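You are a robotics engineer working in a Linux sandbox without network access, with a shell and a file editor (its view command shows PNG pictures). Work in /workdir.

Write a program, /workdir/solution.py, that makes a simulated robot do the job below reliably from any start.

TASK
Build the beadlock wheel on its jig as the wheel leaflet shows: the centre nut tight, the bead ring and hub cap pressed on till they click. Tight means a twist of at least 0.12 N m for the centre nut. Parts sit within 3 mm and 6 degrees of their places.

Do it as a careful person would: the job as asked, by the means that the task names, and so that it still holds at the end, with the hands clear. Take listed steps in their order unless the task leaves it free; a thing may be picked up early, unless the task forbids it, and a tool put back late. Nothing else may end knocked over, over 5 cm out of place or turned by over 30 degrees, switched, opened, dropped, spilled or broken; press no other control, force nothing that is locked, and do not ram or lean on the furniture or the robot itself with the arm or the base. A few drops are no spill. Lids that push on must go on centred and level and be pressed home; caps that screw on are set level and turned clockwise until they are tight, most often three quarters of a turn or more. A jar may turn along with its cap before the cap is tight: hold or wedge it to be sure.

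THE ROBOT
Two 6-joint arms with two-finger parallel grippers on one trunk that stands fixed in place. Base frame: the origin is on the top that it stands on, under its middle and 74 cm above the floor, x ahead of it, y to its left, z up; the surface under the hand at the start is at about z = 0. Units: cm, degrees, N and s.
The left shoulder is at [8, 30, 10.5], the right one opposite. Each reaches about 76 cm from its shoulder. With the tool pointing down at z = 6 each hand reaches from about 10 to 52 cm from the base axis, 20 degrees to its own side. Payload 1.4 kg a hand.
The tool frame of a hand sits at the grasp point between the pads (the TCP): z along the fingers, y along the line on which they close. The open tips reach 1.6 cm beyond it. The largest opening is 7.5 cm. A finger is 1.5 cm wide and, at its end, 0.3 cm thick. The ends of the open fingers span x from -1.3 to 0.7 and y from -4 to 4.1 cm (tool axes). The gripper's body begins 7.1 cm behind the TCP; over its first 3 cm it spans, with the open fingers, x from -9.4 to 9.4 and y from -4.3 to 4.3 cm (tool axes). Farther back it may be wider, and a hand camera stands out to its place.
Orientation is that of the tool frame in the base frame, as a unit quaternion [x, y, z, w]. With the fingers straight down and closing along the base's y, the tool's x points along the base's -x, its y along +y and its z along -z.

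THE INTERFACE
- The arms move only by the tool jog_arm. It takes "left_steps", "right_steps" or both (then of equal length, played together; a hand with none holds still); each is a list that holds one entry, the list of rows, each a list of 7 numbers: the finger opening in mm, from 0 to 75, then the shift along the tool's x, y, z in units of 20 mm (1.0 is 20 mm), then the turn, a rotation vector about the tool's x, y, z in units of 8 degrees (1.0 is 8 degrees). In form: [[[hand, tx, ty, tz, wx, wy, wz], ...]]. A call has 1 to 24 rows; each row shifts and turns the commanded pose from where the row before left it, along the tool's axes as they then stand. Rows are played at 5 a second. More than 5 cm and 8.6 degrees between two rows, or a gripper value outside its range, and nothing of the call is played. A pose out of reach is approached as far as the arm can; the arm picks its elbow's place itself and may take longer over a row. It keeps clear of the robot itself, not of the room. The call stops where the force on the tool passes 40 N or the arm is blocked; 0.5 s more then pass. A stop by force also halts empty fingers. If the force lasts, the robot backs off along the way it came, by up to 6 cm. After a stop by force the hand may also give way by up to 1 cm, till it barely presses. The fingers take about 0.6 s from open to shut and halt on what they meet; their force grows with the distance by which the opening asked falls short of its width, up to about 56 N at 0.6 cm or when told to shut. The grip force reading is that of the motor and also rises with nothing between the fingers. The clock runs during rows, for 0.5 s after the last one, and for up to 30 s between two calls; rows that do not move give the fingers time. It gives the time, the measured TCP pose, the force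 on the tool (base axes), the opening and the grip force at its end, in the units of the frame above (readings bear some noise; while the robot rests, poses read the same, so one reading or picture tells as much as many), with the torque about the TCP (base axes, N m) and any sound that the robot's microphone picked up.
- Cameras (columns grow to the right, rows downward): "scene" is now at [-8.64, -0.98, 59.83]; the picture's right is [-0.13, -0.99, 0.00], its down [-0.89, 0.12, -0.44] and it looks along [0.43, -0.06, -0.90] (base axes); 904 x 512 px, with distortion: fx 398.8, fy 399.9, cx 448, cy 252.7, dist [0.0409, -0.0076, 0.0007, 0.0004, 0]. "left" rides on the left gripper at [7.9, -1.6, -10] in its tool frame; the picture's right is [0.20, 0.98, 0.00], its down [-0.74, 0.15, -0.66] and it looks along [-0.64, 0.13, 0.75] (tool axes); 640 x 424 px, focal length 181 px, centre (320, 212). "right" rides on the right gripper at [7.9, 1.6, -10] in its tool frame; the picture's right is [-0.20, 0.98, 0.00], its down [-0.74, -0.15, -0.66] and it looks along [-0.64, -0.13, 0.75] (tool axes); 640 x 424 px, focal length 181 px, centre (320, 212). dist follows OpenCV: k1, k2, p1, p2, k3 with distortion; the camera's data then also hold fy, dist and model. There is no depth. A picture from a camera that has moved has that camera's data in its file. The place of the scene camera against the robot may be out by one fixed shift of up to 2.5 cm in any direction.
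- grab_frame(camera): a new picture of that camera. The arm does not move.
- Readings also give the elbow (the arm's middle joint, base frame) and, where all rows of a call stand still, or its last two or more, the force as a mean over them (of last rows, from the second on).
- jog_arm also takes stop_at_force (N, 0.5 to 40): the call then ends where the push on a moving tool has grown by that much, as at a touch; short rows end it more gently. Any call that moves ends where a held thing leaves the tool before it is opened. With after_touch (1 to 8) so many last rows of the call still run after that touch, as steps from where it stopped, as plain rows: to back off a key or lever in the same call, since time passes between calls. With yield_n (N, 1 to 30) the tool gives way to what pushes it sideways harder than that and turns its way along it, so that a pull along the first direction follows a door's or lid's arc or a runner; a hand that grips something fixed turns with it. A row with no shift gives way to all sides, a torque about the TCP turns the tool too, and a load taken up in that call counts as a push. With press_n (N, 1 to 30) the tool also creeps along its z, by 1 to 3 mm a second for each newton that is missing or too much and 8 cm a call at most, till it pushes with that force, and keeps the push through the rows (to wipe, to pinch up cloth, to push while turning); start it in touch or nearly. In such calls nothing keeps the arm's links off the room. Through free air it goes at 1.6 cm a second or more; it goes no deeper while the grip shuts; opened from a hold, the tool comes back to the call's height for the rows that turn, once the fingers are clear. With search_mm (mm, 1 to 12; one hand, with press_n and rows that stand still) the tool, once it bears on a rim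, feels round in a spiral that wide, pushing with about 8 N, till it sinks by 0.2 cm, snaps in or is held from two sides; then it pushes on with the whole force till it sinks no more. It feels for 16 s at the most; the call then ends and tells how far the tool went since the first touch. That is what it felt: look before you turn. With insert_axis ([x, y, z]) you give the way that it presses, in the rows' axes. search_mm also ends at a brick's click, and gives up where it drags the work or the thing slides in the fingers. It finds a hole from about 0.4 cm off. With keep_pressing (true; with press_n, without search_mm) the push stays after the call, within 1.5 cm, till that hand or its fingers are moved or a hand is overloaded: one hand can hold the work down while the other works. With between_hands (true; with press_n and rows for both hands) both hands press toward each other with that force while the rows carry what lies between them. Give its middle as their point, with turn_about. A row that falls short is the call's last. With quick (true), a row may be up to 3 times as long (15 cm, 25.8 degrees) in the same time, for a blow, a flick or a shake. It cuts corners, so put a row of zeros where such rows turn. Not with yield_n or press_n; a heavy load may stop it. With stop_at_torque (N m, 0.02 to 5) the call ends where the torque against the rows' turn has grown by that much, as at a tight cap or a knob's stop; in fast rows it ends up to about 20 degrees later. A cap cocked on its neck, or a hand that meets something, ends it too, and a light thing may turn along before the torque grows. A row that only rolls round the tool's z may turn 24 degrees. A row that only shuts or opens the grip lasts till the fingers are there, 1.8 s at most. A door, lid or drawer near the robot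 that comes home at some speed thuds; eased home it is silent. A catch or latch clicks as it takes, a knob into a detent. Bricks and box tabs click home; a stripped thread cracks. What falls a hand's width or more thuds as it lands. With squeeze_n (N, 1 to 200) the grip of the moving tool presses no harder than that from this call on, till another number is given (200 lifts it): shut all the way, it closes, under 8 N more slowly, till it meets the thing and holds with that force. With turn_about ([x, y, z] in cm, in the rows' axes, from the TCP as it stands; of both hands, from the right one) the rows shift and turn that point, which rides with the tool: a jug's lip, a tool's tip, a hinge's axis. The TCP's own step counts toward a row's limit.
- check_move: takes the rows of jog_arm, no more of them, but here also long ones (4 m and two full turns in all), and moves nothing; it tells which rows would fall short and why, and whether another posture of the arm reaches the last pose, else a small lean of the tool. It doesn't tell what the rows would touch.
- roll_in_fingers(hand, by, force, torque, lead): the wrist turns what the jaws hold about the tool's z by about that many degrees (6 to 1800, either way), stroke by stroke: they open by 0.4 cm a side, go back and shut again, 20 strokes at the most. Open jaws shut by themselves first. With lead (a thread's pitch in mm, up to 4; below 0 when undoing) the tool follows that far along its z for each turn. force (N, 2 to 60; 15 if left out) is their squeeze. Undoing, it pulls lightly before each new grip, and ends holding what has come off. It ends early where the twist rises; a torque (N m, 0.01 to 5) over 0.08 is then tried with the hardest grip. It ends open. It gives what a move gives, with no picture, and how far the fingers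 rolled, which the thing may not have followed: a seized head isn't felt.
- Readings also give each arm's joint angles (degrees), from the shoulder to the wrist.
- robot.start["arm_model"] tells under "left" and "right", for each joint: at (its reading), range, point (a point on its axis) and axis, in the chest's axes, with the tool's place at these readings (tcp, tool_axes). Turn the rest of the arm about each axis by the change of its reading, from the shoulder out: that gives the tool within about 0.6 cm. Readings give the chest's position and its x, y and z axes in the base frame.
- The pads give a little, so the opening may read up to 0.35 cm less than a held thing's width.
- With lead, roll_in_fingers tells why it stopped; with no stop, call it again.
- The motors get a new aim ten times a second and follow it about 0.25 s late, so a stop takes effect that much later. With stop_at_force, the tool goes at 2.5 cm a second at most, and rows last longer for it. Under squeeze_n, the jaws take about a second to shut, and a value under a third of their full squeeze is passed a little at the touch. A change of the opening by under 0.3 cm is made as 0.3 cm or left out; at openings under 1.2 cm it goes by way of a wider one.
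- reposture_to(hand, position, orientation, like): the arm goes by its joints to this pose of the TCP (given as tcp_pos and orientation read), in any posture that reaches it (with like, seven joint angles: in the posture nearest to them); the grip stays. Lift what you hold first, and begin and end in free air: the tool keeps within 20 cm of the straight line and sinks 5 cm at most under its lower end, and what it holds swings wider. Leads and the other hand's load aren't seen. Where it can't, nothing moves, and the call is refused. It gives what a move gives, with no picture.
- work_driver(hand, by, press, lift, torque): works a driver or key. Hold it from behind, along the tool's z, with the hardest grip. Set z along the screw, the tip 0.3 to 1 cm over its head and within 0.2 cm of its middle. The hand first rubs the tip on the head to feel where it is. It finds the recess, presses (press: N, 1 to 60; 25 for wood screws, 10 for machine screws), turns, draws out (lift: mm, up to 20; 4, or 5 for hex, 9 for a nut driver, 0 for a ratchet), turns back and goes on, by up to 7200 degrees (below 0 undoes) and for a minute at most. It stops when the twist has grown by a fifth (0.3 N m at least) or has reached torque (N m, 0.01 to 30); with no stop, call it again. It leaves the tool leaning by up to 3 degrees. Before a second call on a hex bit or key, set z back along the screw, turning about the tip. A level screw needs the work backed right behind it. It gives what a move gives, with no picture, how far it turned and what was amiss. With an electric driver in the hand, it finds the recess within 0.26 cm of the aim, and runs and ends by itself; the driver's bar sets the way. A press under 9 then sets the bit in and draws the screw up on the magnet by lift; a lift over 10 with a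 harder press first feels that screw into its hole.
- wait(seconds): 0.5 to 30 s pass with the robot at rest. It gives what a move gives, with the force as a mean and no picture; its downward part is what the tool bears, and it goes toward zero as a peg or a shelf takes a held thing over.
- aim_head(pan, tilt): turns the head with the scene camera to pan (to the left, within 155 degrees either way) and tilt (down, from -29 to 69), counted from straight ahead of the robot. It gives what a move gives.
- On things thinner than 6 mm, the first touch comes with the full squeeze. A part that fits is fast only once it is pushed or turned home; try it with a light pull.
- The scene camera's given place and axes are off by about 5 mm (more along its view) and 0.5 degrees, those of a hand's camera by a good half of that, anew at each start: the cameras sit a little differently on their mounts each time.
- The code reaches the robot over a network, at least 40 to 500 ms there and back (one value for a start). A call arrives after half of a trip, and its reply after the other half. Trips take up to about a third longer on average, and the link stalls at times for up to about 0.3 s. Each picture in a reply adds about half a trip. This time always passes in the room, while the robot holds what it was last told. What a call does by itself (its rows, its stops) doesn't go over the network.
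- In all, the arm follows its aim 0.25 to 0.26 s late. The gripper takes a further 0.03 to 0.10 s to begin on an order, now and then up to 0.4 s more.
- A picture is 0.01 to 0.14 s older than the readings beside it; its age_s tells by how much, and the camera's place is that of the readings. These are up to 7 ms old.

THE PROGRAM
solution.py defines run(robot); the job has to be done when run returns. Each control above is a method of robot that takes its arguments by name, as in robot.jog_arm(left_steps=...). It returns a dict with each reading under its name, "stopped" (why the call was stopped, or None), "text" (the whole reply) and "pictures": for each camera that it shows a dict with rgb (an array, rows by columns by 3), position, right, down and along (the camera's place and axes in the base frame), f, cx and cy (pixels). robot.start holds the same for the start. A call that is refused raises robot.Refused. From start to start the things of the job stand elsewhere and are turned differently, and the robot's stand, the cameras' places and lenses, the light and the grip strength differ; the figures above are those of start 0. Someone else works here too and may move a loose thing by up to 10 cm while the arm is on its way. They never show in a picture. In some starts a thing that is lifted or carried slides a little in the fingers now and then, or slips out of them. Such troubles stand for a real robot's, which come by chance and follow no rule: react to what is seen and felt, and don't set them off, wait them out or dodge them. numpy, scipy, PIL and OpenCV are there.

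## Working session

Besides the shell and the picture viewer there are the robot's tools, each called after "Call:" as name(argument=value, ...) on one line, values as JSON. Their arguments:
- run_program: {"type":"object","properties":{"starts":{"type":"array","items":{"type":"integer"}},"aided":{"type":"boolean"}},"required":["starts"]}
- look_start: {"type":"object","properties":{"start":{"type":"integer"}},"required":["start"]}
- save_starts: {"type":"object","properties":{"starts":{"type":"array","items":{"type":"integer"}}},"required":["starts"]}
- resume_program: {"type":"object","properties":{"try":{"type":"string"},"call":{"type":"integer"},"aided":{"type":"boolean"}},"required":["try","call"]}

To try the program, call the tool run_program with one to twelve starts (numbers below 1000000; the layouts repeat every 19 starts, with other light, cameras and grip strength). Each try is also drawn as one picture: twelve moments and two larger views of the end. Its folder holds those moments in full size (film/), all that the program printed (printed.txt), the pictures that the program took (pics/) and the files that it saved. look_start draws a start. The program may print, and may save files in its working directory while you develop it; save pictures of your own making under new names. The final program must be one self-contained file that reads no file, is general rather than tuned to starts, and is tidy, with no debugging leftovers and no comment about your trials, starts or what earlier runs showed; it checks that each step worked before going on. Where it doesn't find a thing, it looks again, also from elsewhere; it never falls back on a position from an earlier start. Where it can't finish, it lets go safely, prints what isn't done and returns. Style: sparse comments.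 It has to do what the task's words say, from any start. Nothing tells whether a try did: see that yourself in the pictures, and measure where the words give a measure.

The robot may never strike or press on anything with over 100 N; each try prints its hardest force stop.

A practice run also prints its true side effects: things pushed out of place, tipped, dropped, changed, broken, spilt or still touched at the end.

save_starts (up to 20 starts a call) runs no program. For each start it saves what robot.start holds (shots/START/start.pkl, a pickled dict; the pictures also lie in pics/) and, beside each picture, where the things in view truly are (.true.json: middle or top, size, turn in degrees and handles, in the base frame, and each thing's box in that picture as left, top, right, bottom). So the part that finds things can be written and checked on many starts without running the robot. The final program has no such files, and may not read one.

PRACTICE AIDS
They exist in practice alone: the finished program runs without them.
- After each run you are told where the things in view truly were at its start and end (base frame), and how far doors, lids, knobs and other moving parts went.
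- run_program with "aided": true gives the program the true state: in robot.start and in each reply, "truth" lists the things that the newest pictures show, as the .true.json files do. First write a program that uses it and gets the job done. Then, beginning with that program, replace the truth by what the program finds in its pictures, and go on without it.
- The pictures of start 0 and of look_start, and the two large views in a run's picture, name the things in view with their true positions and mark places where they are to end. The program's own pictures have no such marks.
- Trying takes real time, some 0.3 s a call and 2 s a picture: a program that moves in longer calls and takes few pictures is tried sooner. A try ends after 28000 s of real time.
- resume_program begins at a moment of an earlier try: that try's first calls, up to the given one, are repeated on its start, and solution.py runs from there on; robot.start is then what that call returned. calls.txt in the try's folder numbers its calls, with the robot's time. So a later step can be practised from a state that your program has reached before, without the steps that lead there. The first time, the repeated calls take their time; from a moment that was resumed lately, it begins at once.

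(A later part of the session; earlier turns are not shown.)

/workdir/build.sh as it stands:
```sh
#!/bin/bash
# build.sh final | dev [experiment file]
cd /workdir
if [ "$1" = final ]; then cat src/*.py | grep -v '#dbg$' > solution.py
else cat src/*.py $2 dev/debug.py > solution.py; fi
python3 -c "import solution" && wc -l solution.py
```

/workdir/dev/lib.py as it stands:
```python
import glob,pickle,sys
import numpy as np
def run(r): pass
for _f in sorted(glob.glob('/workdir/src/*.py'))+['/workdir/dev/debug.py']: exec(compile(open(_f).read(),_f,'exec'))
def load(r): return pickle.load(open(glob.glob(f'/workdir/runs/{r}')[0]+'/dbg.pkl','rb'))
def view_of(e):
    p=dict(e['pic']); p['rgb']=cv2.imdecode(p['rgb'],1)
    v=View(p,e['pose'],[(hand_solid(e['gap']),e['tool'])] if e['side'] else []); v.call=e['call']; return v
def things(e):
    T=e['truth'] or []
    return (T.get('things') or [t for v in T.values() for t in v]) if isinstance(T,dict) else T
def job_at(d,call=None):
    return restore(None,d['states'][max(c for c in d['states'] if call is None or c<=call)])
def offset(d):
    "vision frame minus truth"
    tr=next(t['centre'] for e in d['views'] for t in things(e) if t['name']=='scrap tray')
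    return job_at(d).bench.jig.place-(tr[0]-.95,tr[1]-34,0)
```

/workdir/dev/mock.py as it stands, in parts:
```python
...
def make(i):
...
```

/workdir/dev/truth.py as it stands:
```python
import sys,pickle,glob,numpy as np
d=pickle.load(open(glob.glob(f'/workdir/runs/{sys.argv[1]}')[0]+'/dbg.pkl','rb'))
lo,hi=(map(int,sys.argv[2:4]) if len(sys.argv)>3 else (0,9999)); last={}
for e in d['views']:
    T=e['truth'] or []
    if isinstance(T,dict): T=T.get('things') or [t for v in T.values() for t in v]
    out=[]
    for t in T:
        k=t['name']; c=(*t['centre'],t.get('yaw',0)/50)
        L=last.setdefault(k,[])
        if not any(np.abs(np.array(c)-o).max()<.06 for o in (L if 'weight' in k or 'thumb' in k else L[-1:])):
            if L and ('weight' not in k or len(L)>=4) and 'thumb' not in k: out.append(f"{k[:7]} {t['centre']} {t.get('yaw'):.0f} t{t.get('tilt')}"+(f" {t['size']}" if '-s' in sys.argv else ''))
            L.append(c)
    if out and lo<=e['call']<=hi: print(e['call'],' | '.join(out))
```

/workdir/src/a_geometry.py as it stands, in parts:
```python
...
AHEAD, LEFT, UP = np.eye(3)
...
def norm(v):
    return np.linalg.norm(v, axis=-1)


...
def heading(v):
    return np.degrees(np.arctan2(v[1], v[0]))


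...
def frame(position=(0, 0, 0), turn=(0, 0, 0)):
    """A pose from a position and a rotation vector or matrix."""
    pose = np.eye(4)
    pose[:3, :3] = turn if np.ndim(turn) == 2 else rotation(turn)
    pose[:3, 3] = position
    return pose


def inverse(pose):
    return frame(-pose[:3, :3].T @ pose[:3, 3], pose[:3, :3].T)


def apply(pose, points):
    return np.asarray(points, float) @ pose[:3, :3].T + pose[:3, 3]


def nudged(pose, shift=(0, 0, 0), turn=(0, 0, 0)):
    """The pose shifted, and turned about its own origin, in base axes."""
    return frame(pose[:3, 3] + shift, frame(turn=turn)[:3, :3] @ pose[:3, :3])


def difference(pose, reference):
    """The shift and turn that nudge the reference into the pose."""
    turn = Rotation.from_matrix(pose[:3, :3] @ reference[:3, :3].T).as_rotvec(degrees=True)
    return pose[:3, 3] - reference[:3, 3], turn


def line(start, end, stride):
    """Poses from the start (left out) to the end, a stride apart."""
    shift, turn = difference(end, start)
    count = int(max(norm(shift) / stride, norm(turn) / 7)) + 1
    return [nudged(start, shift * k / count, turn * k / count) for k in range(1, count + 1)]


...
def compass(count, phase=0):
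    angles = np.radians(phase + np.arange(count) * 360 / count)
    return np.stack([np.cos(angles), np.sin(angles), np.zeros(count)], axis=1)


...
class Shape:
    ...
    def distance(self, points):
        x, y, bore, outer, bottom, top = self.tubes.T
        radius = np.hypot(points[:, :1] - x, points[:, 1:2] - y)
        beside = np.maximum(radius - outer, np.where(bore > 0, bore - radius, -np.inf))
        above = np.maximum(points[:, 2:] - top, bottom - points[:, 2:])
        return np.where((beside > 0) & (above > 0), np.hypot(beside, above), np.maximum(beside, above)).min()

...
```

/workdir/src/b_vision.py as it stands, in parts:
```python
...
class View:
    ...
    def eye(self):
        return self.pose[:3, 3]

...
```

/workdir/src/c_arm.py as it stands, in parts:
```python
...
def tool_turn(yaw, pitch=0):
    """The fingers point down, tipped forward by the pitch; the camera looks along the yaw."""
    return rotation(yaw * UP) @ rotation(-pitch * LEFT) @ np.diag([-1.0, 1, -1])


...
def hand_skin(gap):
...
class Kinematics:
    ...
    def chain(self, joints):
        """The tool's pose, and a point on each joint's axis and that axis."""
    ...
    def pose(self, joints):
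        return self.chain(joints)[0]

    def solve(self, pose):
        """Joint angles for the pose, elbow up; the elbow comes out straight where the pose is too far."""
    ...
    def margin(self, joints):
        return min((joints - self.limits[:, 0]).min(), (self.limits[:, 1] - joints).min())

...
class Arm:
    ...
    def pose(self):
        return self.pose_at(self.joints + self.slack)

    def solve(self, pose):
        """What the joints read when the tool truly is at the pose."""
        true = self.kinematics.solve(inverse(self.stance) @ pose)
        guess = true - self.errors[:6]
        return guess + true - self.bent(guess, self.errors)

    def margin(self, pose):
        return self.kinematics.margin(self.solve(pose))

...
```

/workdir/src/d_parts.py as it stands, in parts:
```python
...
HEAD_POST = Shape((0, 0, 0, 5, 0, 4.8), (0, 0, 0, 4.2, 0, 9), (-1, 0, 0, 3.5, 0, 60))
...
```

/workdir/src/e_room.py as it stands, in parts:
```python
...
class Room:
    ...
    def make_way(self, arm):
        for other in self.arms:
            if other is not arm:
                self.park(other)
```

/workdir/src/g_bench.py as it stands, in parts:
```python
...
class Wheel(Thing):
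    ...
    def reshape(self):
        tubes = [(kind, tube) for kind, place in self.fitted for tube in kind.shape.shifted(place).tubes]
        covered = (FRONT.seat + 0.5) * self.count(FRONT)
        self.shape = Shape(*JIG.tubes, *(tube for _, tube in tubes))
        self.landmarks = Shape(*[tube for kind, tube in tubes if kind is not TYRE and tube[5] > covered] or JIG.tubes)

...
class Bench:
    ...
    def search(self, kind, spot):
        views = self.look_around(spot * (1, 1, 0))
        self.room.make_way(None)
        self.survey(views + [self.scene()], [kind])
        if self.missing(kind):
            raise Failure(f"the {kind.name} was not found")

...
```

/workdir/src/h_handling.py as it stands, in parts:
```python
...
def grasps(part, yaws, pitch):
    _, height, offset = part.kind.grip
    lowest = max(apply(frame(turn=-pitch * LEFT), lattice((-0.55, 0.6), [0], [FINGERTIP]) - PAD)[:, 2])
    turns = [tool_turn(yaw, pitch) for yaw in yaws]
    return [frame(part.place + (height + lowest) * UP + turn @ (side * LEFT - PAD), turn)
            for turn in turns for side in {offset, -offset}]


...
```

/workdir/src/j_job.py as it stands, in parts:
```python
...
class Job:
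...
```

View /workdir/v/a.png

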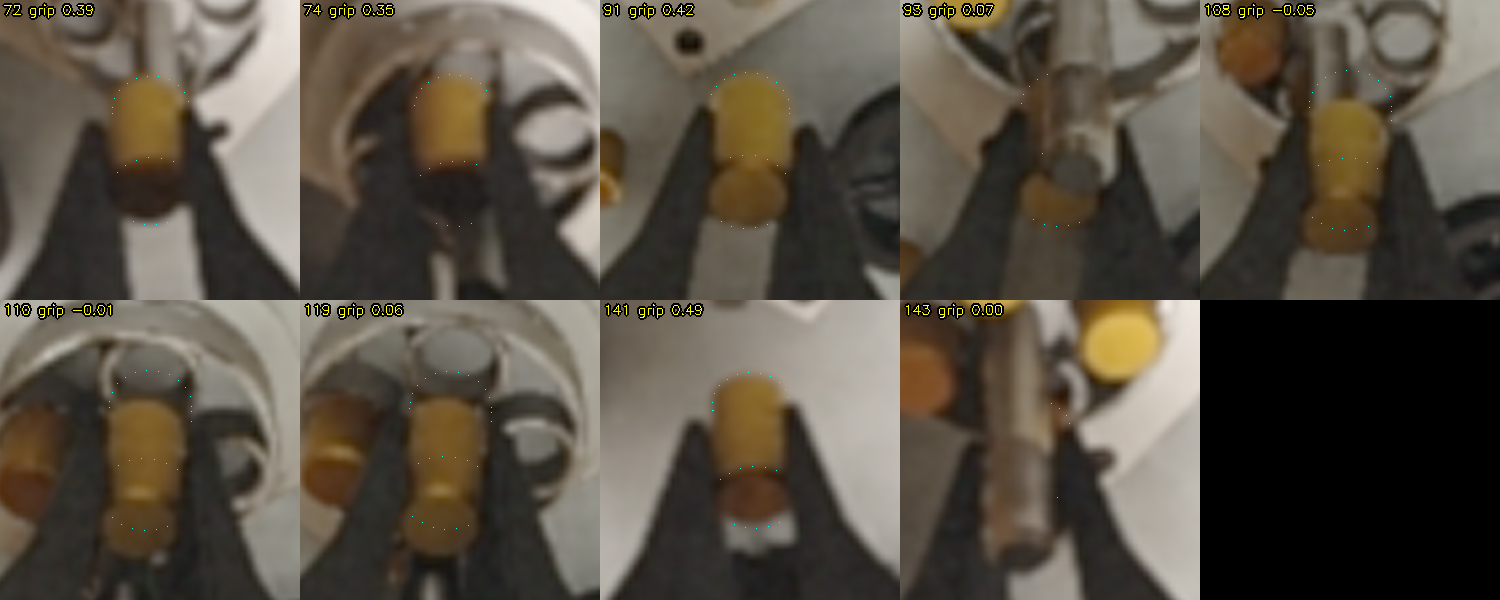

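```bash
cd /workdir/dev && python3 slides.py '026_*'; python3 truth.py 026_start0 100 135; grep -h 'gripped\|settle' ../runs/026_start0/notes.txt | sed -n 1,25p
```

```text
026_start0 108 brass weight [-1.6 -1.1 -2.2] 1 0
026_start0 248 centre nut [ 3.7 -0.2 -0.9] 1 0
026_start2 135 brass weight [ 0.1  0.3 -2.8] 4 4
026_start2 175 tyre [-3.7 -1.3  0.3] 0 1
026_start3 167 tyre [-4.3  0.1 -0.5] 1 0
026_start3 206 tyre [-3.3  0.3  0.5] 0 0
026_start3 226 front rim half [0.7 0.2 8.7] 2 0
026_start7 128 brass weight [-2.2  0.4 -1.8] 2 2
026_start7 208 bead ring [ 0.5  1.  -1.5] 4 0
026_start8 137 brass weight [-1.5 -0.2 -3.6] 0 0
026_start8 198 tyre [-4.3 -0.4 -1.2] 1 0
rear rim half 6 [ 0.4 -0.2 -0.4] [0.7 0.3 1.6]
brass weight 25 [-0.5 -0.1 -1.3] [0.7 0.5 1.1]
inner ring 5 [-0.1 -0.5 -1.5] [0.6 0.3 0.3]
tyre 6 [-3.5 -0.2 -0.8] [1.1 0.5 0.9]
front rim half 6 [ 0.5 -0.2  0.2] [0.4 0.3 0.5]
bead ring 5 [-0.1 -0.2 -1.4] [0.5 0.6 0.3]
centre nut 5 [ 0.5 -0.2 -1.6] [0.7 0.4 1.4]
hub cap 5 [ 0.1 -0.3 -0.4] [0.3 0.3 0.5]
101 brass w [30.2, 2.8, 4.0] -80 t0
108 brass w [28.2, 4.9, 10.2] -164 t1
110 brass w [28.3, 4.7, 5.9] -163 t1
119 brass w [28.3, 4.6, 5.9] -164 t2
132 brass w [28.1, 4.9, 4.0] -158 t0
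[51]   settle [ 0.25 -0.14  1.83] [0.04 0.   0.01]
[52] gripped 4.72 21.40 [ 0.03 -0.    2.28]
[55]   settle [-2.19  1.94 -1.25] [-0.23 -0.46 -1.18]
[56]   settle [-0.47  1.02 -0.77] [ 0.21  0.04 -0.07]
[57]   settle [-0.17  0.9  -1.77] [ 0.27  0.19 -0.02]
[58]   settle [ 0.34 -0.14 -0.32] [ 0.01 -0.02  0.17]
[69]   settle [-0.69 -0.3   0.36] [ 0.03  0.05 -0.11]
[70] gripped 1.06 24.50 [-0.07 -0.    2.84]
[74]   settle [-0.03 -0.29  1.17] [-1.71  1.24 -0.48]
[75]   settle [ 0.16 -0.24 -0.56] [-0.    0.07 -0.04]
[88]   settle [-0.08  0.68  0.16] [ 0.02 -0.03 -0.15]
[89] gripped 1.06 26.80 [-0.06 -0.    2.82]
[93]   settle [ 0.72 -0.32  5.35] [-1.38 -1.47  0.11]
[94]   settle [-0.43 -0.62 -1.31] [-0.13  0.05 -0.16]
[95]   settle [-0.46  0.03 -0.14] [0.22 0.02 0.17]
[105]   settle [-0.37 -0.05 -0.23] [ 0.14  0.01 -0.09]
[106] gripped 1.09 26.90 [-0.04 -0.    2.78]
[110]   settle [-0.56  0.01  0.85] [0.44 0.44 0.5 ]
[111]   settle [ 0.64 -0.23 -2.35] [ 0.13  0.09 -0.25]
[112]   settle [-0.26 -0.33  0.78] [0.01 0.1  0.39]
[119]   settle [ 0.49 -0.95  1.41] [-1.44 -1.56 -0.74]
[120]   settle [-0.73  0.56  1.63] [-0.05 -0.08  0.01]
[121]   settle [0.49 0.35 0.69] [-0.17 -0.13  0.16]
[122]   settle [0.13 0.76 0.83] [ 0.08  0.19 -0.14]
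[137]   settle [-0.52  0.43 -0.92] [-0.1   0.09  0.18]
```

```bash
cd /workdir/dev && cat > t.py <<'E'
from mock import *
m,job=make(10); arm=job.room.arms[1]
part=min(job.bench.loose,key=lambda p:norm(p.place-arm.base)); print(part.place, norm(part.place-arm.base))
for pitch in (-32,-16,0,16,32):
    out=[]
    for yaw in (-105,-90,-60,-30,0,30,60,90,105):
        g=grasps(part,[heading(part.place-arm.base)+yaw],pitch)[0]
        p=apply(g,hand_skin(2.5))-arm.base; low=p[p[:,2]<15]
        q=arm.solve(g)
        out.append(f"{min(arm.margin(g),arm.margin(nudged(g,2.5*UP))):4.0f}/{norm(low[:,:2]).min():.1f}/{q[1]:.0f},{q[2]:.0f}")
    print(pitch,*out)
print(arm.kinematics.chain(arm.solve(grasps(part,[heading(part.place-arm.base)+90],0)[0]))[1])
E
python3 t.py; cat ../exp/tyre.py; cat base0.py | head -20
```

```text
[ 14.3 -25.6   0. ] 9.407151534869627
-32   15/4.8/-11,151   15/5.4/-5,146   14/4.8/3,138   12/6.0/8,133   11/7.3/10,131   12/6.0/8,133   14/4.8/3,138   15/5.4/-5,146   15/4.8/-11,151
-16   14/4.8/-30,153   16/5.1/-24,150   17/4.2/-15,144   17/0.7/-10,140   17/1.9/-8,139   17/0.7/-10,140   17/4.2/-15,144   16/5.1/-24,150   14/4.8/-30,153
0   13/4.8/-42,152   15/5.1/-39,151   19/4.2/-33,149   21/0.8/-29,148   21/1.6/-28,147   21/0.8/-29,148   19/4.2/-33,149   15/5.1/-39,151   13/4.8/-42,152
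16    8/4.8/-39,150   11/5.1/-41,151   17/3.9/-46,152   21/0.7/-50,153   21/1.3/-51,154   21/0.7/-50,153   16/3.9/-46,152   11/5.1/-41,151    8/4.8/-39,150
32  -19/4.8/-24,147   -7/5.1/-29,149    8/3.9/-44,153   14/0.5/-63,157   11/1.3/-77,158   14/0.5/-63,157    8/3.9/-44,153   -8/5.1/-29,149  -19/4.8/-24,147
[[  5.98 -29.99   6.42]
 [  7.18 -28.39  10.51]
 [ -2.75 -41.53  31.15]
 [ 12.28 -21.66  27.23]
 [ 14.74 -18.41  19.9 ]
 [ 12.39 -21.52  16.3 ]]

def _build(self):
    self.bench.set_up(); h=Handling(self.bench); part=self.bench.find(TYRE)
    for lean,tips in ((16,2.8),(24,2.8),(8,2.8),(0,3.1),(16,3.1),(16,2.5),(20,2.65),(0,2.8)):
        TYRE.lean=lean; TYRE.grip=(3.4,tips,4.37)
        arm=h.pick(part); g=arm.pose; self.room.rise(arm,g[2,3]+4); v=arm.look()
        T=DBG['truth']; T=(T.get('things') or [t for x in T.values() for t in x]) if isinstance(T,dict) else T
        t=next(t for t in T if 'tyre' in t['name'])
        ex=arm.pose@arm.grip; fits=[]
        for k in range(8):
            r=np.random.default_rng(k).normal(size=6)*[.3,.3,.3,5,5,0]*(k>0)
            fits.append(v.fit(TYRE.shape,nudged(ex,r[:3],r[3:]),[.5,.5,.5,8,8,0],ex,12))
        p,s=max(fits,key=lambda f:f[1]); L=inverse(arm.pose)@p
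        note('RES',lean,tips,round(180-tilt_of(g)),'gap',arm.gap,*difference(L,arm.grip),s,'true',t['tilt'],'exp',tilt_of(ex))
        h.put_back(arm)
Job.build=_build
import numpy as np, pickle, cv2
from scipy.spatial.transform import Rotation as Rot
np.set_printoptions(precision=2, suppress=True, linewidth=200)
DOWN = np.diag([-1., 1., -1.])
def rot(axis, deg):
    a=np.array(axis,float); return Rot.from_rotvec(a/np.linalg.norm(a)*np.radians(deg)).as_matrix()
def down(yaw=0, pitch=0):
    return rot([0,0,1],yaw)@rot([0,1,0],-pitch)@DOWN
class Arm:
    def __init__(s, robot, side):
        s.robot, s.side = robot, side
        s.read(robot.start); s.cp, s.cR = s.p.copy(), s.R.copy(); s.open = 75
    def read(s, r):
        s.r=r
        s.p=np.array(r[s.side+'_tcp_pos']); s.R=Rot.from_quat(r[s.side+'_orientation']).as_matrix()
        s.F=np.array(r[s.side+'_wrist_force']); s.gap=r[s.side+'_finger_gap']; s.q=np.array(r[s.side+'_joint angles'])
    def rows(s, p0,R0,p,R,step=3.0,n=None):
        rv=Rot.from_matrix(R0.T@R).as_rotvec()
        n=n or max(1,int(np.ceil(max(np.linalg.norm(p-p0)/step, np.degrees(np.linalg.norm(rv))/8))))
        out=[]; Rk=R0
```

```bash
cd /workdir && cat > exp/near.py <<'E'

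def _build(self):
    room=self.room; room.make_way(None); arm=room.arms[1]; robot=arm.robot
    def ok(*poses):
        rows,last=[],arm.kinematics.pose(arm.aim)
        for p in poses:
            s,t=difference(inverse(last)@p,np.eye(4)); rows.append([25.,*(s/2).tolist(),*(t/8).tolist()]); last=p
        try: return robot.check_move(right_steps=[rows])['text']
        except Exception as e: return 'EXC'+str(e)
    for h in (28,):
      for yaw,pitch in ((90,0),(-90,0),(0,0),(0,-16),(0,-32),(90,-32),(45,0),(0,16)):
        for r in np.arange(16,3,-.5):
            f=lambda r:frame(arm.base+compass(1,h)[0]*r+2*UP,tool_turn(h+yaw,pitch))
            t=ok(f(22),f(r))
            if 'every row is in reach' not in t: break
        p=apply(f(r),hand_skin(2.5))-arm.base
        print(h,yaw,pitch,r,round(norm(p[p[:,2]<15,:2]).min(),1),round(arm.margin(f(r))),t[:260])
    for yaw,pitch in ((90,0),(0,0)):
        for r in np.arange(18,3,-.5):
            f=lambda r:frame(compass(1,-40)[0]*r+2*UP,tool_turn(80+yaw,pitch))
            t=ok(f(22),f(r))
            if 'every row is in reach' not in t: break
        print('post',yaw,r,HEAD_POST.distance(apply(f(r),hand_skin(2.5))),t[:260])
    for x in np.arange(14,0,-.5):
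        f=lambda x:frame((x,16,2),tool_turn(85,20))
        t=ok(f(20),f(x))
        if 'every row is in reach' not in t: break
    print('link',x,t[:260])
Job.build=_build
E
./build.sh dev exp/near.py
```

```text
1598 solution.py
```

Call:
run_program(starts=[10], aided=true)

```text
start 10: the program ran to its end; ended at 17 s after 85 calls; force stops 0; side effects: none; picture: runs/027_start10/film.png
truly, at the start (base frame, cm): rear rim half middle [17.2, 0.9, 3.3], turned -71.0 degrees; brass weight middle [14.3, -25.6, 1.1], turned -47.0 degrees; brass weight middle [46.6, -3.8, 1.1], turned -40.0 degrees; brass weight middle [24.2, -8.9, 1.1], turned 65.0 degrees; brass weight middle [33.1, -30.6, 1.1], turned -144.0 degrees; inner ring middle [27.5, 13.1, 1.3], turned 59.0 degrees; crawler tyre middle [41.8, 16.7, 2.0], turned 134.0 degrees; front rim half middle [16.8, 14.5, 1.0], turned 151.0 degrees; bead ring middle [32.1, -13.8, 0.5], turned -132.0 degrees; centre nut middle [37.8, 0.5, 0.5], turned 42.0 degrees; hub cap middle [41.5, -14.5, 0.6], turned -2.0 degrees; thumb nut middle [42.2, 31.9, 0.6], turned -90.0 degrees; thumb nut middle [42.2, 36.9, 0.6], turned -90.0 degrees; scrap tray middle [30.2, 32.9, 1.1], turned -90.0 degrees; gearbox cover middle [41.7, 47.4, 1.7], turned -90.0 degrees; gearbox leaflet middle [63.1, 48.4, 13.3], turned -90.0 degrees
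truly, at the end (base frame, cm): rear rim half middle [17.2, 0.9, 3.3], turned -71.0 degrees; brass weight middle [14.3, -25.6, 1.1], turned -47.0 degrees; brass weight middle [46.6, -3.8, 1.1], turned -40.0 degrees; brass weight middle [24.2, -8.9, 1.1], turned 65.0 degrees; brass weight middle [33.1, -30.6, 1.1], turned -144.0 degrees; inner ring middle [27.5, 13.1, 1.3], turned 59.0 degrees; crawler tyre middle [41.8, 16.7, 2.0], turned 134.0 degrees; front rim half middle [16.8, 14.5, 1.0], turned 151.0 degrees; bead ring middle [32.1, -13.8, 0.5], turned -132.0 degrees; centre nut middle [37.8, 0.5, 0.5], turned 42.0 degrees; hub cap middle [41.5, -14.5, 0.6], turned -2.0 degrees; scrap tray middle [30.2, 32.9, 1.1], turned -90.0 degrees; thumb nut middle [42.2, 31.9, 0.6], turned -90.0 degrees; thumb nut middle [42.2, 36.9, 0.6], turned -90.0 degrees; gearbox cover middle [41.7, 47.4, 1.7], turned -90.0 degrees; output gear middle [37.2, 65.4, 0.9], turned -90.0 degrees
t pose from here; it does with the tool turned by [-7.0, 13.0, 0.0] degrees about the base axes)
28 0 0 16.0 5.2 36 right hand would fall short: row 2 (row 2: the arm would meet the robot's body; short by 0.4 cm and 0.0 degrees; no clear posture reaches the last pose from here; it does with the tool turned by [-13.0, -7.0, 0.0] degrees about the base axes)
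28 0 -16 12.5 4.4 27 right hand would fall short: row 2 (row 2: the arm would meet the robot's body; short by 0.8 cm and 0.0 degrees; no clear posture reaches the last pose from here; it does with the tool turned by [-13.0, -7.0, 4.0] degrees about the base axes)
28 0 -32 9.0 4.3 20 right hand would fall short: row 2 (row 2: the arm would meet the robot's body; short by 0.8 cm and 0.0 degrees; no clear posture reaches the last pose from here; it does with the tool turned by [-11.0, -6.0, 8.0] degrees about the base axes)
28 90 -32 13.5 9.3 29 right hand would fall short: row 2 (row 2: the arm would meet the robot's body; short by 0.7 cm and 0.0 degrees; no clear posture reaches the last pose from here; it does with the tool turned by [-14.0, 3.0, -6.0] degrees about the base axes)
28 45 0 12.0 4.5 29 right hand would fall short: row 2 (row 2: the arm would meet the robot's body; short by 0.5 cm and 0.0 degrees; no clear posture reaches the last pose from here; it does with the tool turned by [-7.0, 13.0, 0.0] degrees about the base axes)
28 0 16 16.0 2.4 27 right hand would fall short: row 2 (row 2: the arm would meet the robot's body; short by 3.6 cm and 0.0 degrees; no clear posture reaches the last pose from here; it does with the tool turned by [-26.0, -13.0, -8.0] degrees about the base axes)
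post 90 14.0 -0.15932884421379567 right hand would fall short: row 2 (row 2: the arm would meet the robot's body; short by 0.4 cm and 0.0 degrees; no clear posture reaches the last pose from here; it does with the tool turned by [15.0, -3.0, 0.0] degrees about the base axes)
post 0 11.0 -0.8234935834506256 right hand would fall short: row 2 (row 2: the arm would meet the robot's body; short by 0.9 cm and 0.0 degrees; no clear posture reaches the last pose from here; it does with the tool turned by [3.0, 15.0, 0.0] degrees about the base axes)
link 13.0 right hand would fall short: row 2 (row 2: the arm would meet the robot's body; short by 0.4 cm and 0.0 degrees; no clear posture reaches the last pose from here; it does with the tool turned by [1.0, 14.0, 5.0] degrees about the base axes)
calls 85 pics 0 cpu 0
```

```bash
cd /workdir && head -2 runs/027_start10/printed.txt | cut -c1-150; cat > exp/near.py <<'E'

def _build(self):
    room=self.room; room.make_way(None); arm=room.arms[1]; robot=arm.robot; K=arm.kinematics
    def ok(*poses):
        rows,last=[],K.pose(arm.aim)
        for p in poses:
            s,t=difference(inverse(last)@p,np.eye(4)); rows.append([25.,*(s/2).tolist(),*(t/8).tolist()]); last=p
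        return robot.check_move(right_steps=[rows])['text']
    rng=np.random.default_rng(0); out=[]
    while len(out)<500:
        post=len(out)%2
        z=rng.choice([2,2,5,9,14]); yaw=rng.uniform(-110,110); pitch=rng.uniform(-38,38)*rng.choice([0,1,1])
        if post:
            r=rng.uniform(18,52); poses=[frame(arm.base+compass(1,h)[0]*r+z*UP,tool_turn(h+yaw,pitch)) for h in [20,40,*np.linspace(56,98,22)]]
        else:
            h=rng.uniform(-40,70); poses=[frame(arm.base+compass(1,h)[0]*r+z*UP,tool_turn(h+yaw,pitch)) for r in [24,*np.linspace(19,5.8,23)]]
        if min(K.margin(K.solve(p)) for p in poses)<2: continue
        out.append((post,z,yaw,pitch,poses,ok(*poses)))
    pickle.dump(out,open('near.pkl','wb'))
Job.build=_build
E
./build.sh dev exp/near.py
```

```text
28 90 0 12.5 8.2 26 right hand would fall short: row 2 (row 2: the arm would meet the robot's body; short by 0.8 cm and 0.0 degrees; no clear posture 
28 -90 0 12.5 8.2 26 right hand would fall short: row 2 (row 2: the arm would meet the robot's body; short by 0.5 cm and 0.0 degrees; no clear posture
1589 solution.py
```

Call:
run_program(starts=[10], aided=true)

```text
start 10: the program ran to its end; ended at 63 s after 502 calls; force stops 0; side effects: none; picture: runs/028_start10/film.png
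truly, at the start (base frame, cm): rear rim half middle [17.2, 0.9, 3.3], turned -71.0 degrees; brass weight middle [14.3, -25.6, 1.1], turned -47.0 degrees; brass weight middle [46.6, -3.8, 1.1], turned -40.0 degrees; brass weight middle [24.2, -8.9, 1.1], turned 65.0 degrees; brass weight middle [33.1, -30.6, 1.1], turned -144.0 degrees; inner ring middle [27.5, 13.1, 1.3], turned 59.0 degrees; crawler tyre middle [41.8, 16.7, 2.0], turned 134.0 degrees; front rim half middle [16.8, 14.5, 1.0], turned 151.0 degrees; bead ring middle [32.1, -13.8, 0.5], turned -132.0 degrees; centre nut middle [37.8, 0.5, 0.5], turned 42.0 degrees; hub cap middle [41.5, -14.5, 0.6], turned -2.0 degrees; thumb nut middle [42.2, 31.9, 0.6], turned -90.0 degrees; thumb nut middle [42.2, 36.9, 0.6], turned -90.0 degrees; scrap tray middle [30.2, 32.9, 1.1], turned -90.0 degrees; gearbox cover middle [41.7, 47.4, 1.7], turned -90.0 degrees; gearbox leaflet middle [63.1, 48.4, 13.3], turned -90.0 degrees
truly, at the end (base frame, cm): rear rim half middle [17.2, 0.9, 3.3], turned -71.0 degrees; brass weight middle [14.3, -25.6, 1.1], turned -47.0 degrees; brass weight middle [46.6, -3.8, 1.1], turned -40.0 degrees; brass weight middle [24.2, -8.9, 1.1], turned 65.0 degrees; brass weight middle [33.1, -30.6, 1.1], turned -144.0 degrees; inner ring middle [27.5, 13.1, 1.3], turned 59.0 degrees; crawler tyre middle [41.8, 16.7, 2.0], turned 134.0 degrees; front rim half middle [16.8, 14.5, 1.0], turned 151.0 degrees; bead ring middle [32.1, -13.8, 0.5], turned -132.0 degrees; centre nut middle [37.8, 0.5, 0.5], turned 42.0 degrees; hub cap middle [41.5, -14.5, 0.6], turned -2.0 degrees; scrap tray middle [30.2, 32.9, 1.1], turned -90.0 degrees; thumb nut middle [42.2, 31.9, 0.6], turned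 -90.0 degrees; thumb nut middle [42.2, 36.9, 0.6], turned -90.0 degrees; gearbox cover middle [41.7, 47.4, 1.7], turned -90.0 degrees; output gear middle [37.2, 65.4, 0.9], turned -90.0 degrees
calls 502 pics 0 cpu 6
```

```bash
cd /workdir/dev && cat > near.py <<'E'
from mock import *
m,job=make(10); arm=job.room.arms[1]; K=arm.kinematics
D=[]
for post,z,yaw,pitch,poses,t in pickle.load(open('/workdir/runs/028_start10/near.pkl','rb')):
    r=re.search(r"\(row (\d+): ([^;]*); short by ([\d.]+) cm",t)
    if not r: D.append((post,z,yaw,pitch,None,poses,t)); continue
    k=int(r[1])-1
    if k<2: continue
    L=norm(difference(poses[k],poses[k-1])[0]); f=min(float(r[3])/L,1); s,tu=difference(poses[k-1],poses[k])
    D.append((post,z,yaw,pitch,nudged(poses[k],s*f,tu*f),poses[:k],r[2]))
def skel(p):
    tool,P,A=K.chain(K.solve(p)); W=apply(tool@inverse(K.tool),K.wrist)
    return np.array([P[1],P[2],P[3],W,P[5],*apply(tool,[(0,0,-8),(0,0,0)])]),tool
if __name__=='__main__':
    from collections import Counter
    print(Counter((d[0],d[6][:60]) for d in D)); print(apply(inverse(K.tool),K.wrist),apply(inverse(K.tool),K.points[5]))
    for post in (0,1):
        c=np.zeros(3) if post else arm.base
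        L=[d for d in D if d[0]==post and d[4] is not None and d[1]==2]
        for d in sorted(L,key=lambda d:(d[3]!=0,abs(d[2])))[::3]:
            S,tool=skel(d[4]); p=apply(tool,hand_skin(2.5))-c; low=p[p[:,2]<15]
            print(post,d[1],round(d[2]),round(d[3]),'r',round(norm(tool[:2,3]-arm.base[:2])),'skin',norm(low[:,:2]).min().round(1),[f"{norm((np.linspace(a,b,20)-c)[:,:2]).min():.1f}" for a,b in zip(S[1:],S[2:])],S[2:5,2].round())
E
python3 near.py
```

```text
Counter({(0, "the arm would meet the robot's body"): 242, (1, "the arm would meet the robot's body"): 182, (1, 'every row is in reach'): 46, (1, 'the arm would meet the other arm'): 20})
[ -4.4    0.01 -16.64] [ -4.4    0.01 -13.1 ]
0 2 0 0 r 16 skin 5.5 ['0.3', '20.8', '20.8', '16.4', '16.4'] [26. 19. 15.]
0 2 -7 0 r 15 skin 4.2 ['0.3', '19.7', '19.7', '15.3', '15.3'] [26. 19. 15.]
0 2 10 0 r 17 skin 5.5 ['0.5', '20.9', '20.9', '16.6', '16.6'] [26. 19. 15.]
0 2 17 0 r 16 skin 4.7 ['0.1', '20.6', '20.6', '16.4', '16.4'] [26. 19. 15.]
0 2 27 0 r 16 skin 4.6 ['0.6', '19.9', '19.9', '15.9', '15.9'] [26. 19. 15.]
0 2 -33 0 r 9 skin 1.4 ['0.0', '12.7', '12.7', '8.8', '8.8'] [26. 19. 15.]
0 2 -35 0 r 9 skin 1.6 ['0.1', '12.7', '12.7', '8.8', '8.8'] [26. 19. 15.]
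0 2 50 0 r 15 skin 8.0 ['0.2', '18.5', '18.5', '15.4', '15.4'] [26. 19. 15.]
0 2 -51 0 r 11 skin 4.6 ['0.3', '14.1', '14.1', '10.9', '10.9'] [26. 19. 15.]
0 2 62 0 r 12 skin 6.5 ['0.6', '14.4', '14.4', '11.8', '11.8'] [26. 19. 15.]
0 2 70 0 r 12 skin 7.5 ['0.5', '14.5', '14.5', '12.4', '12.4'] [26. 19. 15.]
0 2 73 0 r 12 skin 7.6 ['0.5', '14.3', '14.3', '12.4', '12.4'] [26. 19. 15.]
0 2 -103 0 r 14 skin 9.0 ['0.6', '13.3', '13.3', '13.3', '13.6'] [26. 19. 15.]
0 2 -106 0 r 14 skin 8.8 ['0.4', '13.1', '13.1', '13.1', '13.6'] [26. 19. 15.]
0 2 -9 -2 r 14 skin 3.5 ['0.2', '19.2', '19.1', '14.5', '14.2'] [26. 18. 15.]
0 2 11 -31 r 11 skin 5.7 ['7.6', '23.3', '21.5', '15.1', '11.0'] [20. 14. 11.]
0 2 -13 -5 r 13 skin 2.6 ['0.2', '18.7', '18.4', '13.7', '13.0'] [26. 18. 15.]
0 2 -17 -19 r 10 skin 2.2 ['0.4', '19.3', '18.2', '12.5', '10.0'] [23. 16. 13.]
0 2 23 -23 r 12 skin 4.5 ['4.6', '22.4', '21.0', '15.2', '12.2'] [22. 16. 12.]
0 2 30 -10 r 14 skin 4.2 ['0.3', '20.7', '20.2', '15.4', '14.2'] [25. 18. 14.]
0 2 34 -24 r 12 skin 4.1 ['4.1', '21.7', '20.3', '14.6', '11.8'] [22. 15. 12.]
0 2 36 22 r 15 skin 5.1 ['0.0', '11.6', '13.7', '13.1', '13.1'] [26. 19. 16.]
0 2 -39 -14 r 12 skin 3.3 ['0.5', '18.7', '18.0', '13.1', '11.6'] [24. 17. 14.]
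0 2 42 8 r 14 skin 5.4 ['0.1', '15.0', '15.8', '13.3', '13.3'] [26. 19. 16.]
0 2 -43 -34 r 8 skin 3.4 ['4.8', '19.2', '17.3', '11.3', '7.6'] [20. 13. 10.]
0 2 44 -16 r 13 skin 5.0 ['0.1', '20.0', '19.1', '14.4', '12.8'] [24. 17. 13.]
0 2 48 -32 r 14 skin 7.8 ['8.4', '24.3', '22.6', '17.2', '14.0'] [20. 14. 11.]
0 2 -53 -26 r 10 skin 3.8 ['1.8', '18.9', '17.4', '12.2', '9.7'] [22. 15. 12.]
0 2 -55 -24 r 8 skin 2.2 ['0.4', '16.3', '15.0', '9.7', '7.5'] [22. 15. 12.]
0 2 -58 8 r 12 skin 6.5 ['0.0', '12.8', '13.5', '11.8', '11.8'] [26. 19. 16.]
0 2 -59 23 r 14 skin 7.6 ['0.1', '11.7', '12.8', '12.6', '12.6'] [26. 19. 16.]
0 2 -62 12 r 13 skin 7.3 ['0.3', '12.5', '13.4', '12.3', '12.3'] [27. 19. 16.]
0 2 72 3 r 12 skin 7.5 ['0.3', '13.6', '13.8', '12.3', '12.3'] [26. 19. 15.]
0 2 -73 -20 r 11 skin 6.4 ['0.5', '16.7', '15.8', '12.0', '10.9'] [23. 16. 13.]
0 2 75 -1 r 12 skin 7.7 ['0.6', '14.3', '14.3', '12.4', '12.4'] [26. 19. 15.]
0 2 -77 -12 r 13 skin 8.5 ['0.1', '16.6', '16.2', '13.5', '13.0'] [25. 17. 14.]
0 2 -78 8 r 13 skin 8.7 ['0.5', '13.5', '13.8', '13.1', '13.1'] [26. 19. 16.]
0 2 85 10 r 13 skin 8.7 ['0.2', '12.9', '13.2', '13.0', '13.0'] [27. 19. 16.]
0 2 -92 -7 r 15 skin 10.5 ['0.4', '15.9', '15.7', '14.8', '14.8'] [25. 18. 14.]
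0 2 -100 -25 r 13 skin 8.3 ['0.5', '15.3', '14.5', '12.7', '12.6'] [22. 15. 12.]
0 2 -105 -26 r 15 skin 9.8 ['0.1', '16.0', '15.3', '14.1', '14.1'] [22. 15. 12.]
0 2 107 16 r 14 skin 8.7 ['0.4', '13.7', '13.4', '13.4', '13.6'] [27. 19. 16.]
0 2 -110 -1 r 14 skin 8.5 ['0.1', '12.8', '12.8', '12.8', '13.5'] [26. 19. 15.]
1 2 -1 0 r 46 skin 16.3 ['17.2', '30.6', '30.6', '27.0', '27.0'] [26. 19. 15.]
1 2 -9 0 r 43 skin 5.2 ['10.1', '20.6', '20.6', '16.6', '16.6'] [26. 19. 15.]
1 2 14 0 r 44 skin 16.4 ['15.7', '27.1', '27.1', '24.4', '24.4'] [26. 19. 15.]
1 2 21 0 r 43 skin 9.6 ['8.1', '19.7', '19.7', '16.7', '16.7'] [26. 19. 15.]
1 2 31 0 r 46 skin 22.6 ['17.0', '29.7', '29.7', '28.0', '28.0'] [26. 19. 15.]
1 2 46 0 r 33 skin 6.0 ['7.6', '10.3', '10.3', '10.3', '11.1'] [26. 19. 15.]
1 2 55 0 r 20 skin 3.1 ['8.6', '8.6', '8.6', '8.6', '12.8'] [26. 19. 15.]
1 2 69 0 r 41 skin 6.4 ['0.3', '11.9', '11.9', '10.7', '10.7'] [26. 19. 15.]
1 2 -80 0 r 29 skin 0.1 ['15.0', '15.5', '15.5', '11.1', '11.1'] [26. 19. 15.]
1 2 -95 0 r 33 skin 0.4 ['10.5', '11.2', '11.2', '7.2', '7.2'] [26. 19. 15.]
1 2 103 0 r 48 skin 14.1 ['9.5', '20.3', '20.3', '20.3', '23.2'] [26. 19. 15.]
1 2 109 0 r 48 skin 13.9 ['9.9', '20.4', '20.4', '20.4', '23.6'] [26. 19. 15.]
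1 2 -8 16 r 24 skin 5.8 ['12.0', '10.9', '10.6', '10.6', '10.8'] [26. 19. 16.]
1 2 11 20 r 30 skin 6.1 ['11.2', '10.8', '10.6', '10.6', '10.5'] [26. 19. 16.]
1 2 15 5 r 36 skin 4.7 ['6.8', '11.3', '11.7', '9.8', '9.8'] [26. 19. 15.]
1 2 -23 -9 r 35 skin 0.7 ['7.9', '14.8', '14.3', '9.3', '8.1'] [25. 18. 14.]
1 2 -26 38 r 51 skin 9.9 ['10.3', '16.1', '19.5', '21.3', '21.3'] [24. 18. 15.]
1 2 -31 7 r 37 skin 0.5 ['10.3', '13.9', '14.4', '11.3', '11.3'] [26. 19. 16.]
1 2 -37 34 r 25 skin 6.7 ['13.8', '11.1', '11.0', '11.0', '11.0'] [25. 18. 15.]
1 2 -45 -10 r 33 skin 1.7 ['11.6', '15.6', '15.0', '9.9', '8.6'] [25. 18. 14.]
1 2 52 16 r 50 skin 25.0 ['16.9', '28.3', '29.3', '29.3', '29.3'] [26. 19. 16.]
1 2 56 7 r 36 skin 5.8 ['6.6', '9.7', '10.1', '10.1', '10.6'] [26. 19. 16.]
1 2 -64 -5 r 24 skin 4.7 ['13.5', '13.5', '13.3', '10.2', '9.8'] [26. 18. 15.]
1 2 -67 -16 r 38 skin 2.2 ['8.3', '15.4', '14.6', '9.8', '8.2'] [24. 17. 13.]
1 2 70 -15 r 23 skin 3.4 ['7.1', '7.1', '7.4', '8.3', '13.7'] [24. 17. 13.]
1 2 -74 14 r 30 skin 1.2 ['14.7', '14.9', '15.0', '12.9', '12.9'] [27. 19. 16.]
1 2 77 11 r 27 skin 3.0 ['9.9', '9.8', '9.1', '9.1', '10.8'] [27. 19. 16.]
1 2 -81 37 r 37 skin 1.4 ['1.8', '6.0', '6.0', '6.7', '6.7'] [25. 18. 15.]
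1 2 87 -6 r 24 skin 3.0 ['7.7', '7.7', '7.9', '8.2', '12.9'] [25. 18. 15.]
1 2 -91 16 r 45 skin 11.8 ['8.8', '17.9', '17.9', '17.1', '17.1'] [27. 19. 16.]
1 2 -96 -37 r 27 skin 3.9 ['18.6', '19.2', '17.2', '10.7', '6.1'] [20. 13. 10.]
1 2 -101 -22 r 34 skin 2.0 ['15.4', '17.0', '15.8', '10.5', '8.2'] [23. 16. 13.]
1 2 -105 16 r 25 skin 0.2 ['13.6', '13.6', '13.7', '12.0', '12.0'] [27. 19. 16.]
```

```bash
cd /workdir/dev && cat > t.py <<'E'
from near import *
im=np.full((900,1500,3),255,'u1')
for k,zs in enumerate([(2,),(5,),(9,14)]):
    f=lambda p:(int(k*500+60+p[0]*9),int(400-p[1]*9))
    for c in ((0,0),(6,30),(6,-30)): cv2.circle(im,f(c),36,(0,0,0),1)
    for d in D:
        if d[1] in zs:
            p=d[4] if d[4] is not None else d[5][-1]
            col=(0,160,0) if d[4] is None else (0,0,255) if 'body' in d[6] else (255,0,0)
            S,tool=skel(p); cv2.circle(im,f(S[-1]),3,col,-1); cv2.line(im,f(S[-1]),f(S[3]),col,1)
cv2.imwrite('../v/a.png',im)
n=0
for post,z,yaw,pitch,poses,t in pickle.load(open('/workdir/runs/028_start10/near.pkl','rb')):
    if post and z==2 and pitch==0 and round(yaw) in (-1,14,31): print(yaw,t[:700])
E
python3 t.py
```

```text
14.10905320392925 right hand would fall short: row 10, 11, 12, 13, 14, 15, 16, 17, 18, 19, 20, 21, 22, 23, 24 (row 10: the arm would meet the other arm; short by 0.7 cm and 1.0 degrees; no clear posture reaches the last pose from here)
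31.21944422427717 right hand would fall short: row 8, 9, 10, 11, 12, 13, 14, 15, 16, 17, 18, 19, 20, 21, 22, 23, 24 (row 8: the arm would meet the other arm; short by 0.9 cm and 1.0 degrees; no clear posture reaches the last pose from here; it does with the tool turned by [15.0, -2.0, 0.0] degrees about the base axes)
-1.1923638172211497 right hand would fall short: row 9, 10, 11, 12, 13, 14, 15, 16, 17, 18, 19, 20, 21, 22, 23, 24 (row 9: the arm would meet the other arm; short by 0.6 cm and 1.0 degrees; no clear posture reaches the last pose from here)
14.081565217175537 right hand would fall short: row 16, 17, 18, 19, 20, 21, 22, 23, 24 (row 16: the arm would meet the robot's body; short by 0.9 cm and 2.0 degrees; no clear posture reaches the last pose from here)
```

View /workdir/v/a.png

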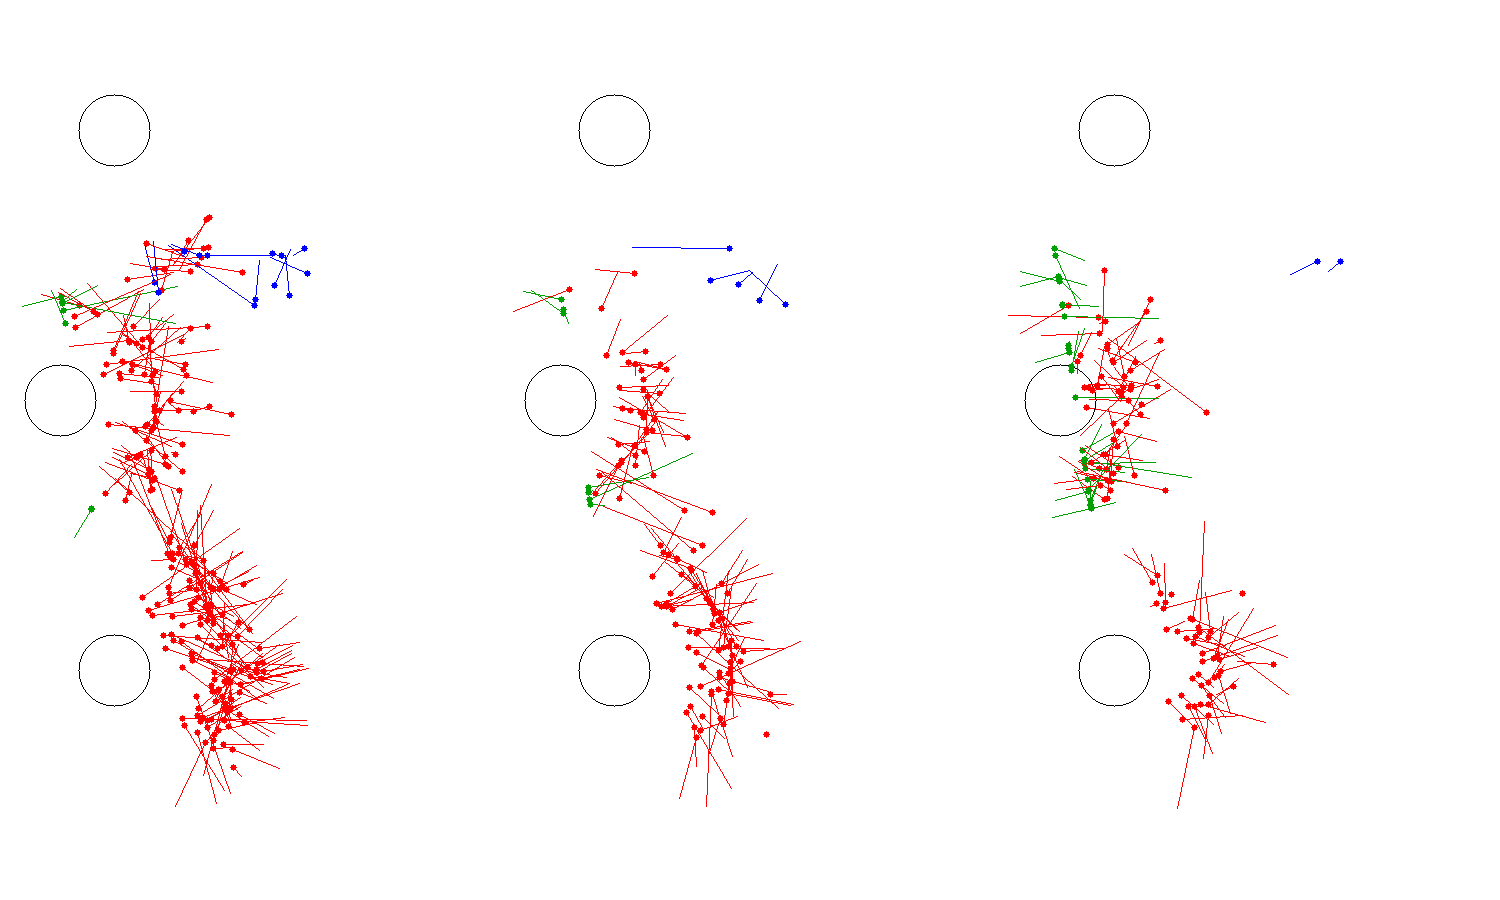

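```bash
cd /workdir/dev && cat > t.py <<'E'
from near import *
from scipy.optimize import least_squares
B=[d for d in D if d[4] is not None and 'body' in d[6]]
bound=np.array([d[4] for d in B]); free=np.array([p for d in D for p in (d[5][-3:] if d[4] is not None else d[5][4:])])
def seg(p,q,a,b):
    s=np.linspace(0,1,13)[:,None,None]; P=p+(q-p)*s; d=b-a; t=np.clip((P-a)@d/max(d@d,1e-9),0,1)
    return norm(P-a-t[...,None]*d).min(0)
def gaps(x,T,full=False):
    post=x[:7]; base=x[7:14]; H=x[14:].reshape(-1,7); out=[]
    for h in H:
        p=T[:,:3,:3]@h[:3]+T[:,:3,3]; q=T[:,:3,:3]@h[3:6]+T[:,:3,3]
        for c,o in ((post,0*UP),(base,arm.base),(base,arm.base*(1,-1,1))):
            out.append(seg(p,q,c[:3]+o,c[3:6]+o)-c[6]-h[6])
    return np.array(out) if full else np.min(out,0)
x0=np.array([0,0,0,0,0,4,5, 0,-7,1,0,7,1,5, -9,0,-9,9,0,-9,3.5, 0,2,0,-2,3,-6,2, 0,-2,0,-2,-3,-6,2],float)
res=lambda x:np.r_[gaps(x,bound),np.minimum(gaps(x,free),0),(x-x0)*.02]
best=[]
for k in range(6):
    r=least_squares(res,x0+np.random.default_rng(k).normal(size=len(x0))*1.5*(k>0),loss='soft_l1',f_scale=.3,max_nfev=40); best.append(r); print(round(r.cost,1),np.percentile(gaps(r.x,bound),[1,10,50,90,99]))
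r=min(best,key=lambda r:r.cost); print(r.x.reshape(-1,7)); print(np.bincount(gaps(r.x,bound,1).argmin(0)))
E
timeout 550 python3 t.py
```

```text
48.4 [-0.85 -0.42  0.15  0.97  2.89]
48.7 [-1.01 -0.44  0.14  0.97  2.59]
47.6 [-0.98 -0.46  0.15  0.97  2.63]
46.4 [-0.77 -0.43  0.13  1.    2.65]
46.8 [-0.82 -0.42  0.12  1.    2.61]
48.7 [-0.89 -0.46  0.13  0.98  2.6 ]
[[  3.95   0.31  -0.4   -6.9   -0.76  22.68   2.77]
 [ -0.11  -0.56   9.49  -2.68   6.68  -0.09   6.47]
 [-10.89   1.89 -13.17   9.57   1.95  -8.4    0.46]
 [ -0.71   3.35  -3.69  -7.     3.91  -6.26   3.21]
 [ -1.65  -4.04  -3.74  -8.38  -3.94 -10.73   3.01]]
[45 72  1 93 84  6 29 86  8]
```

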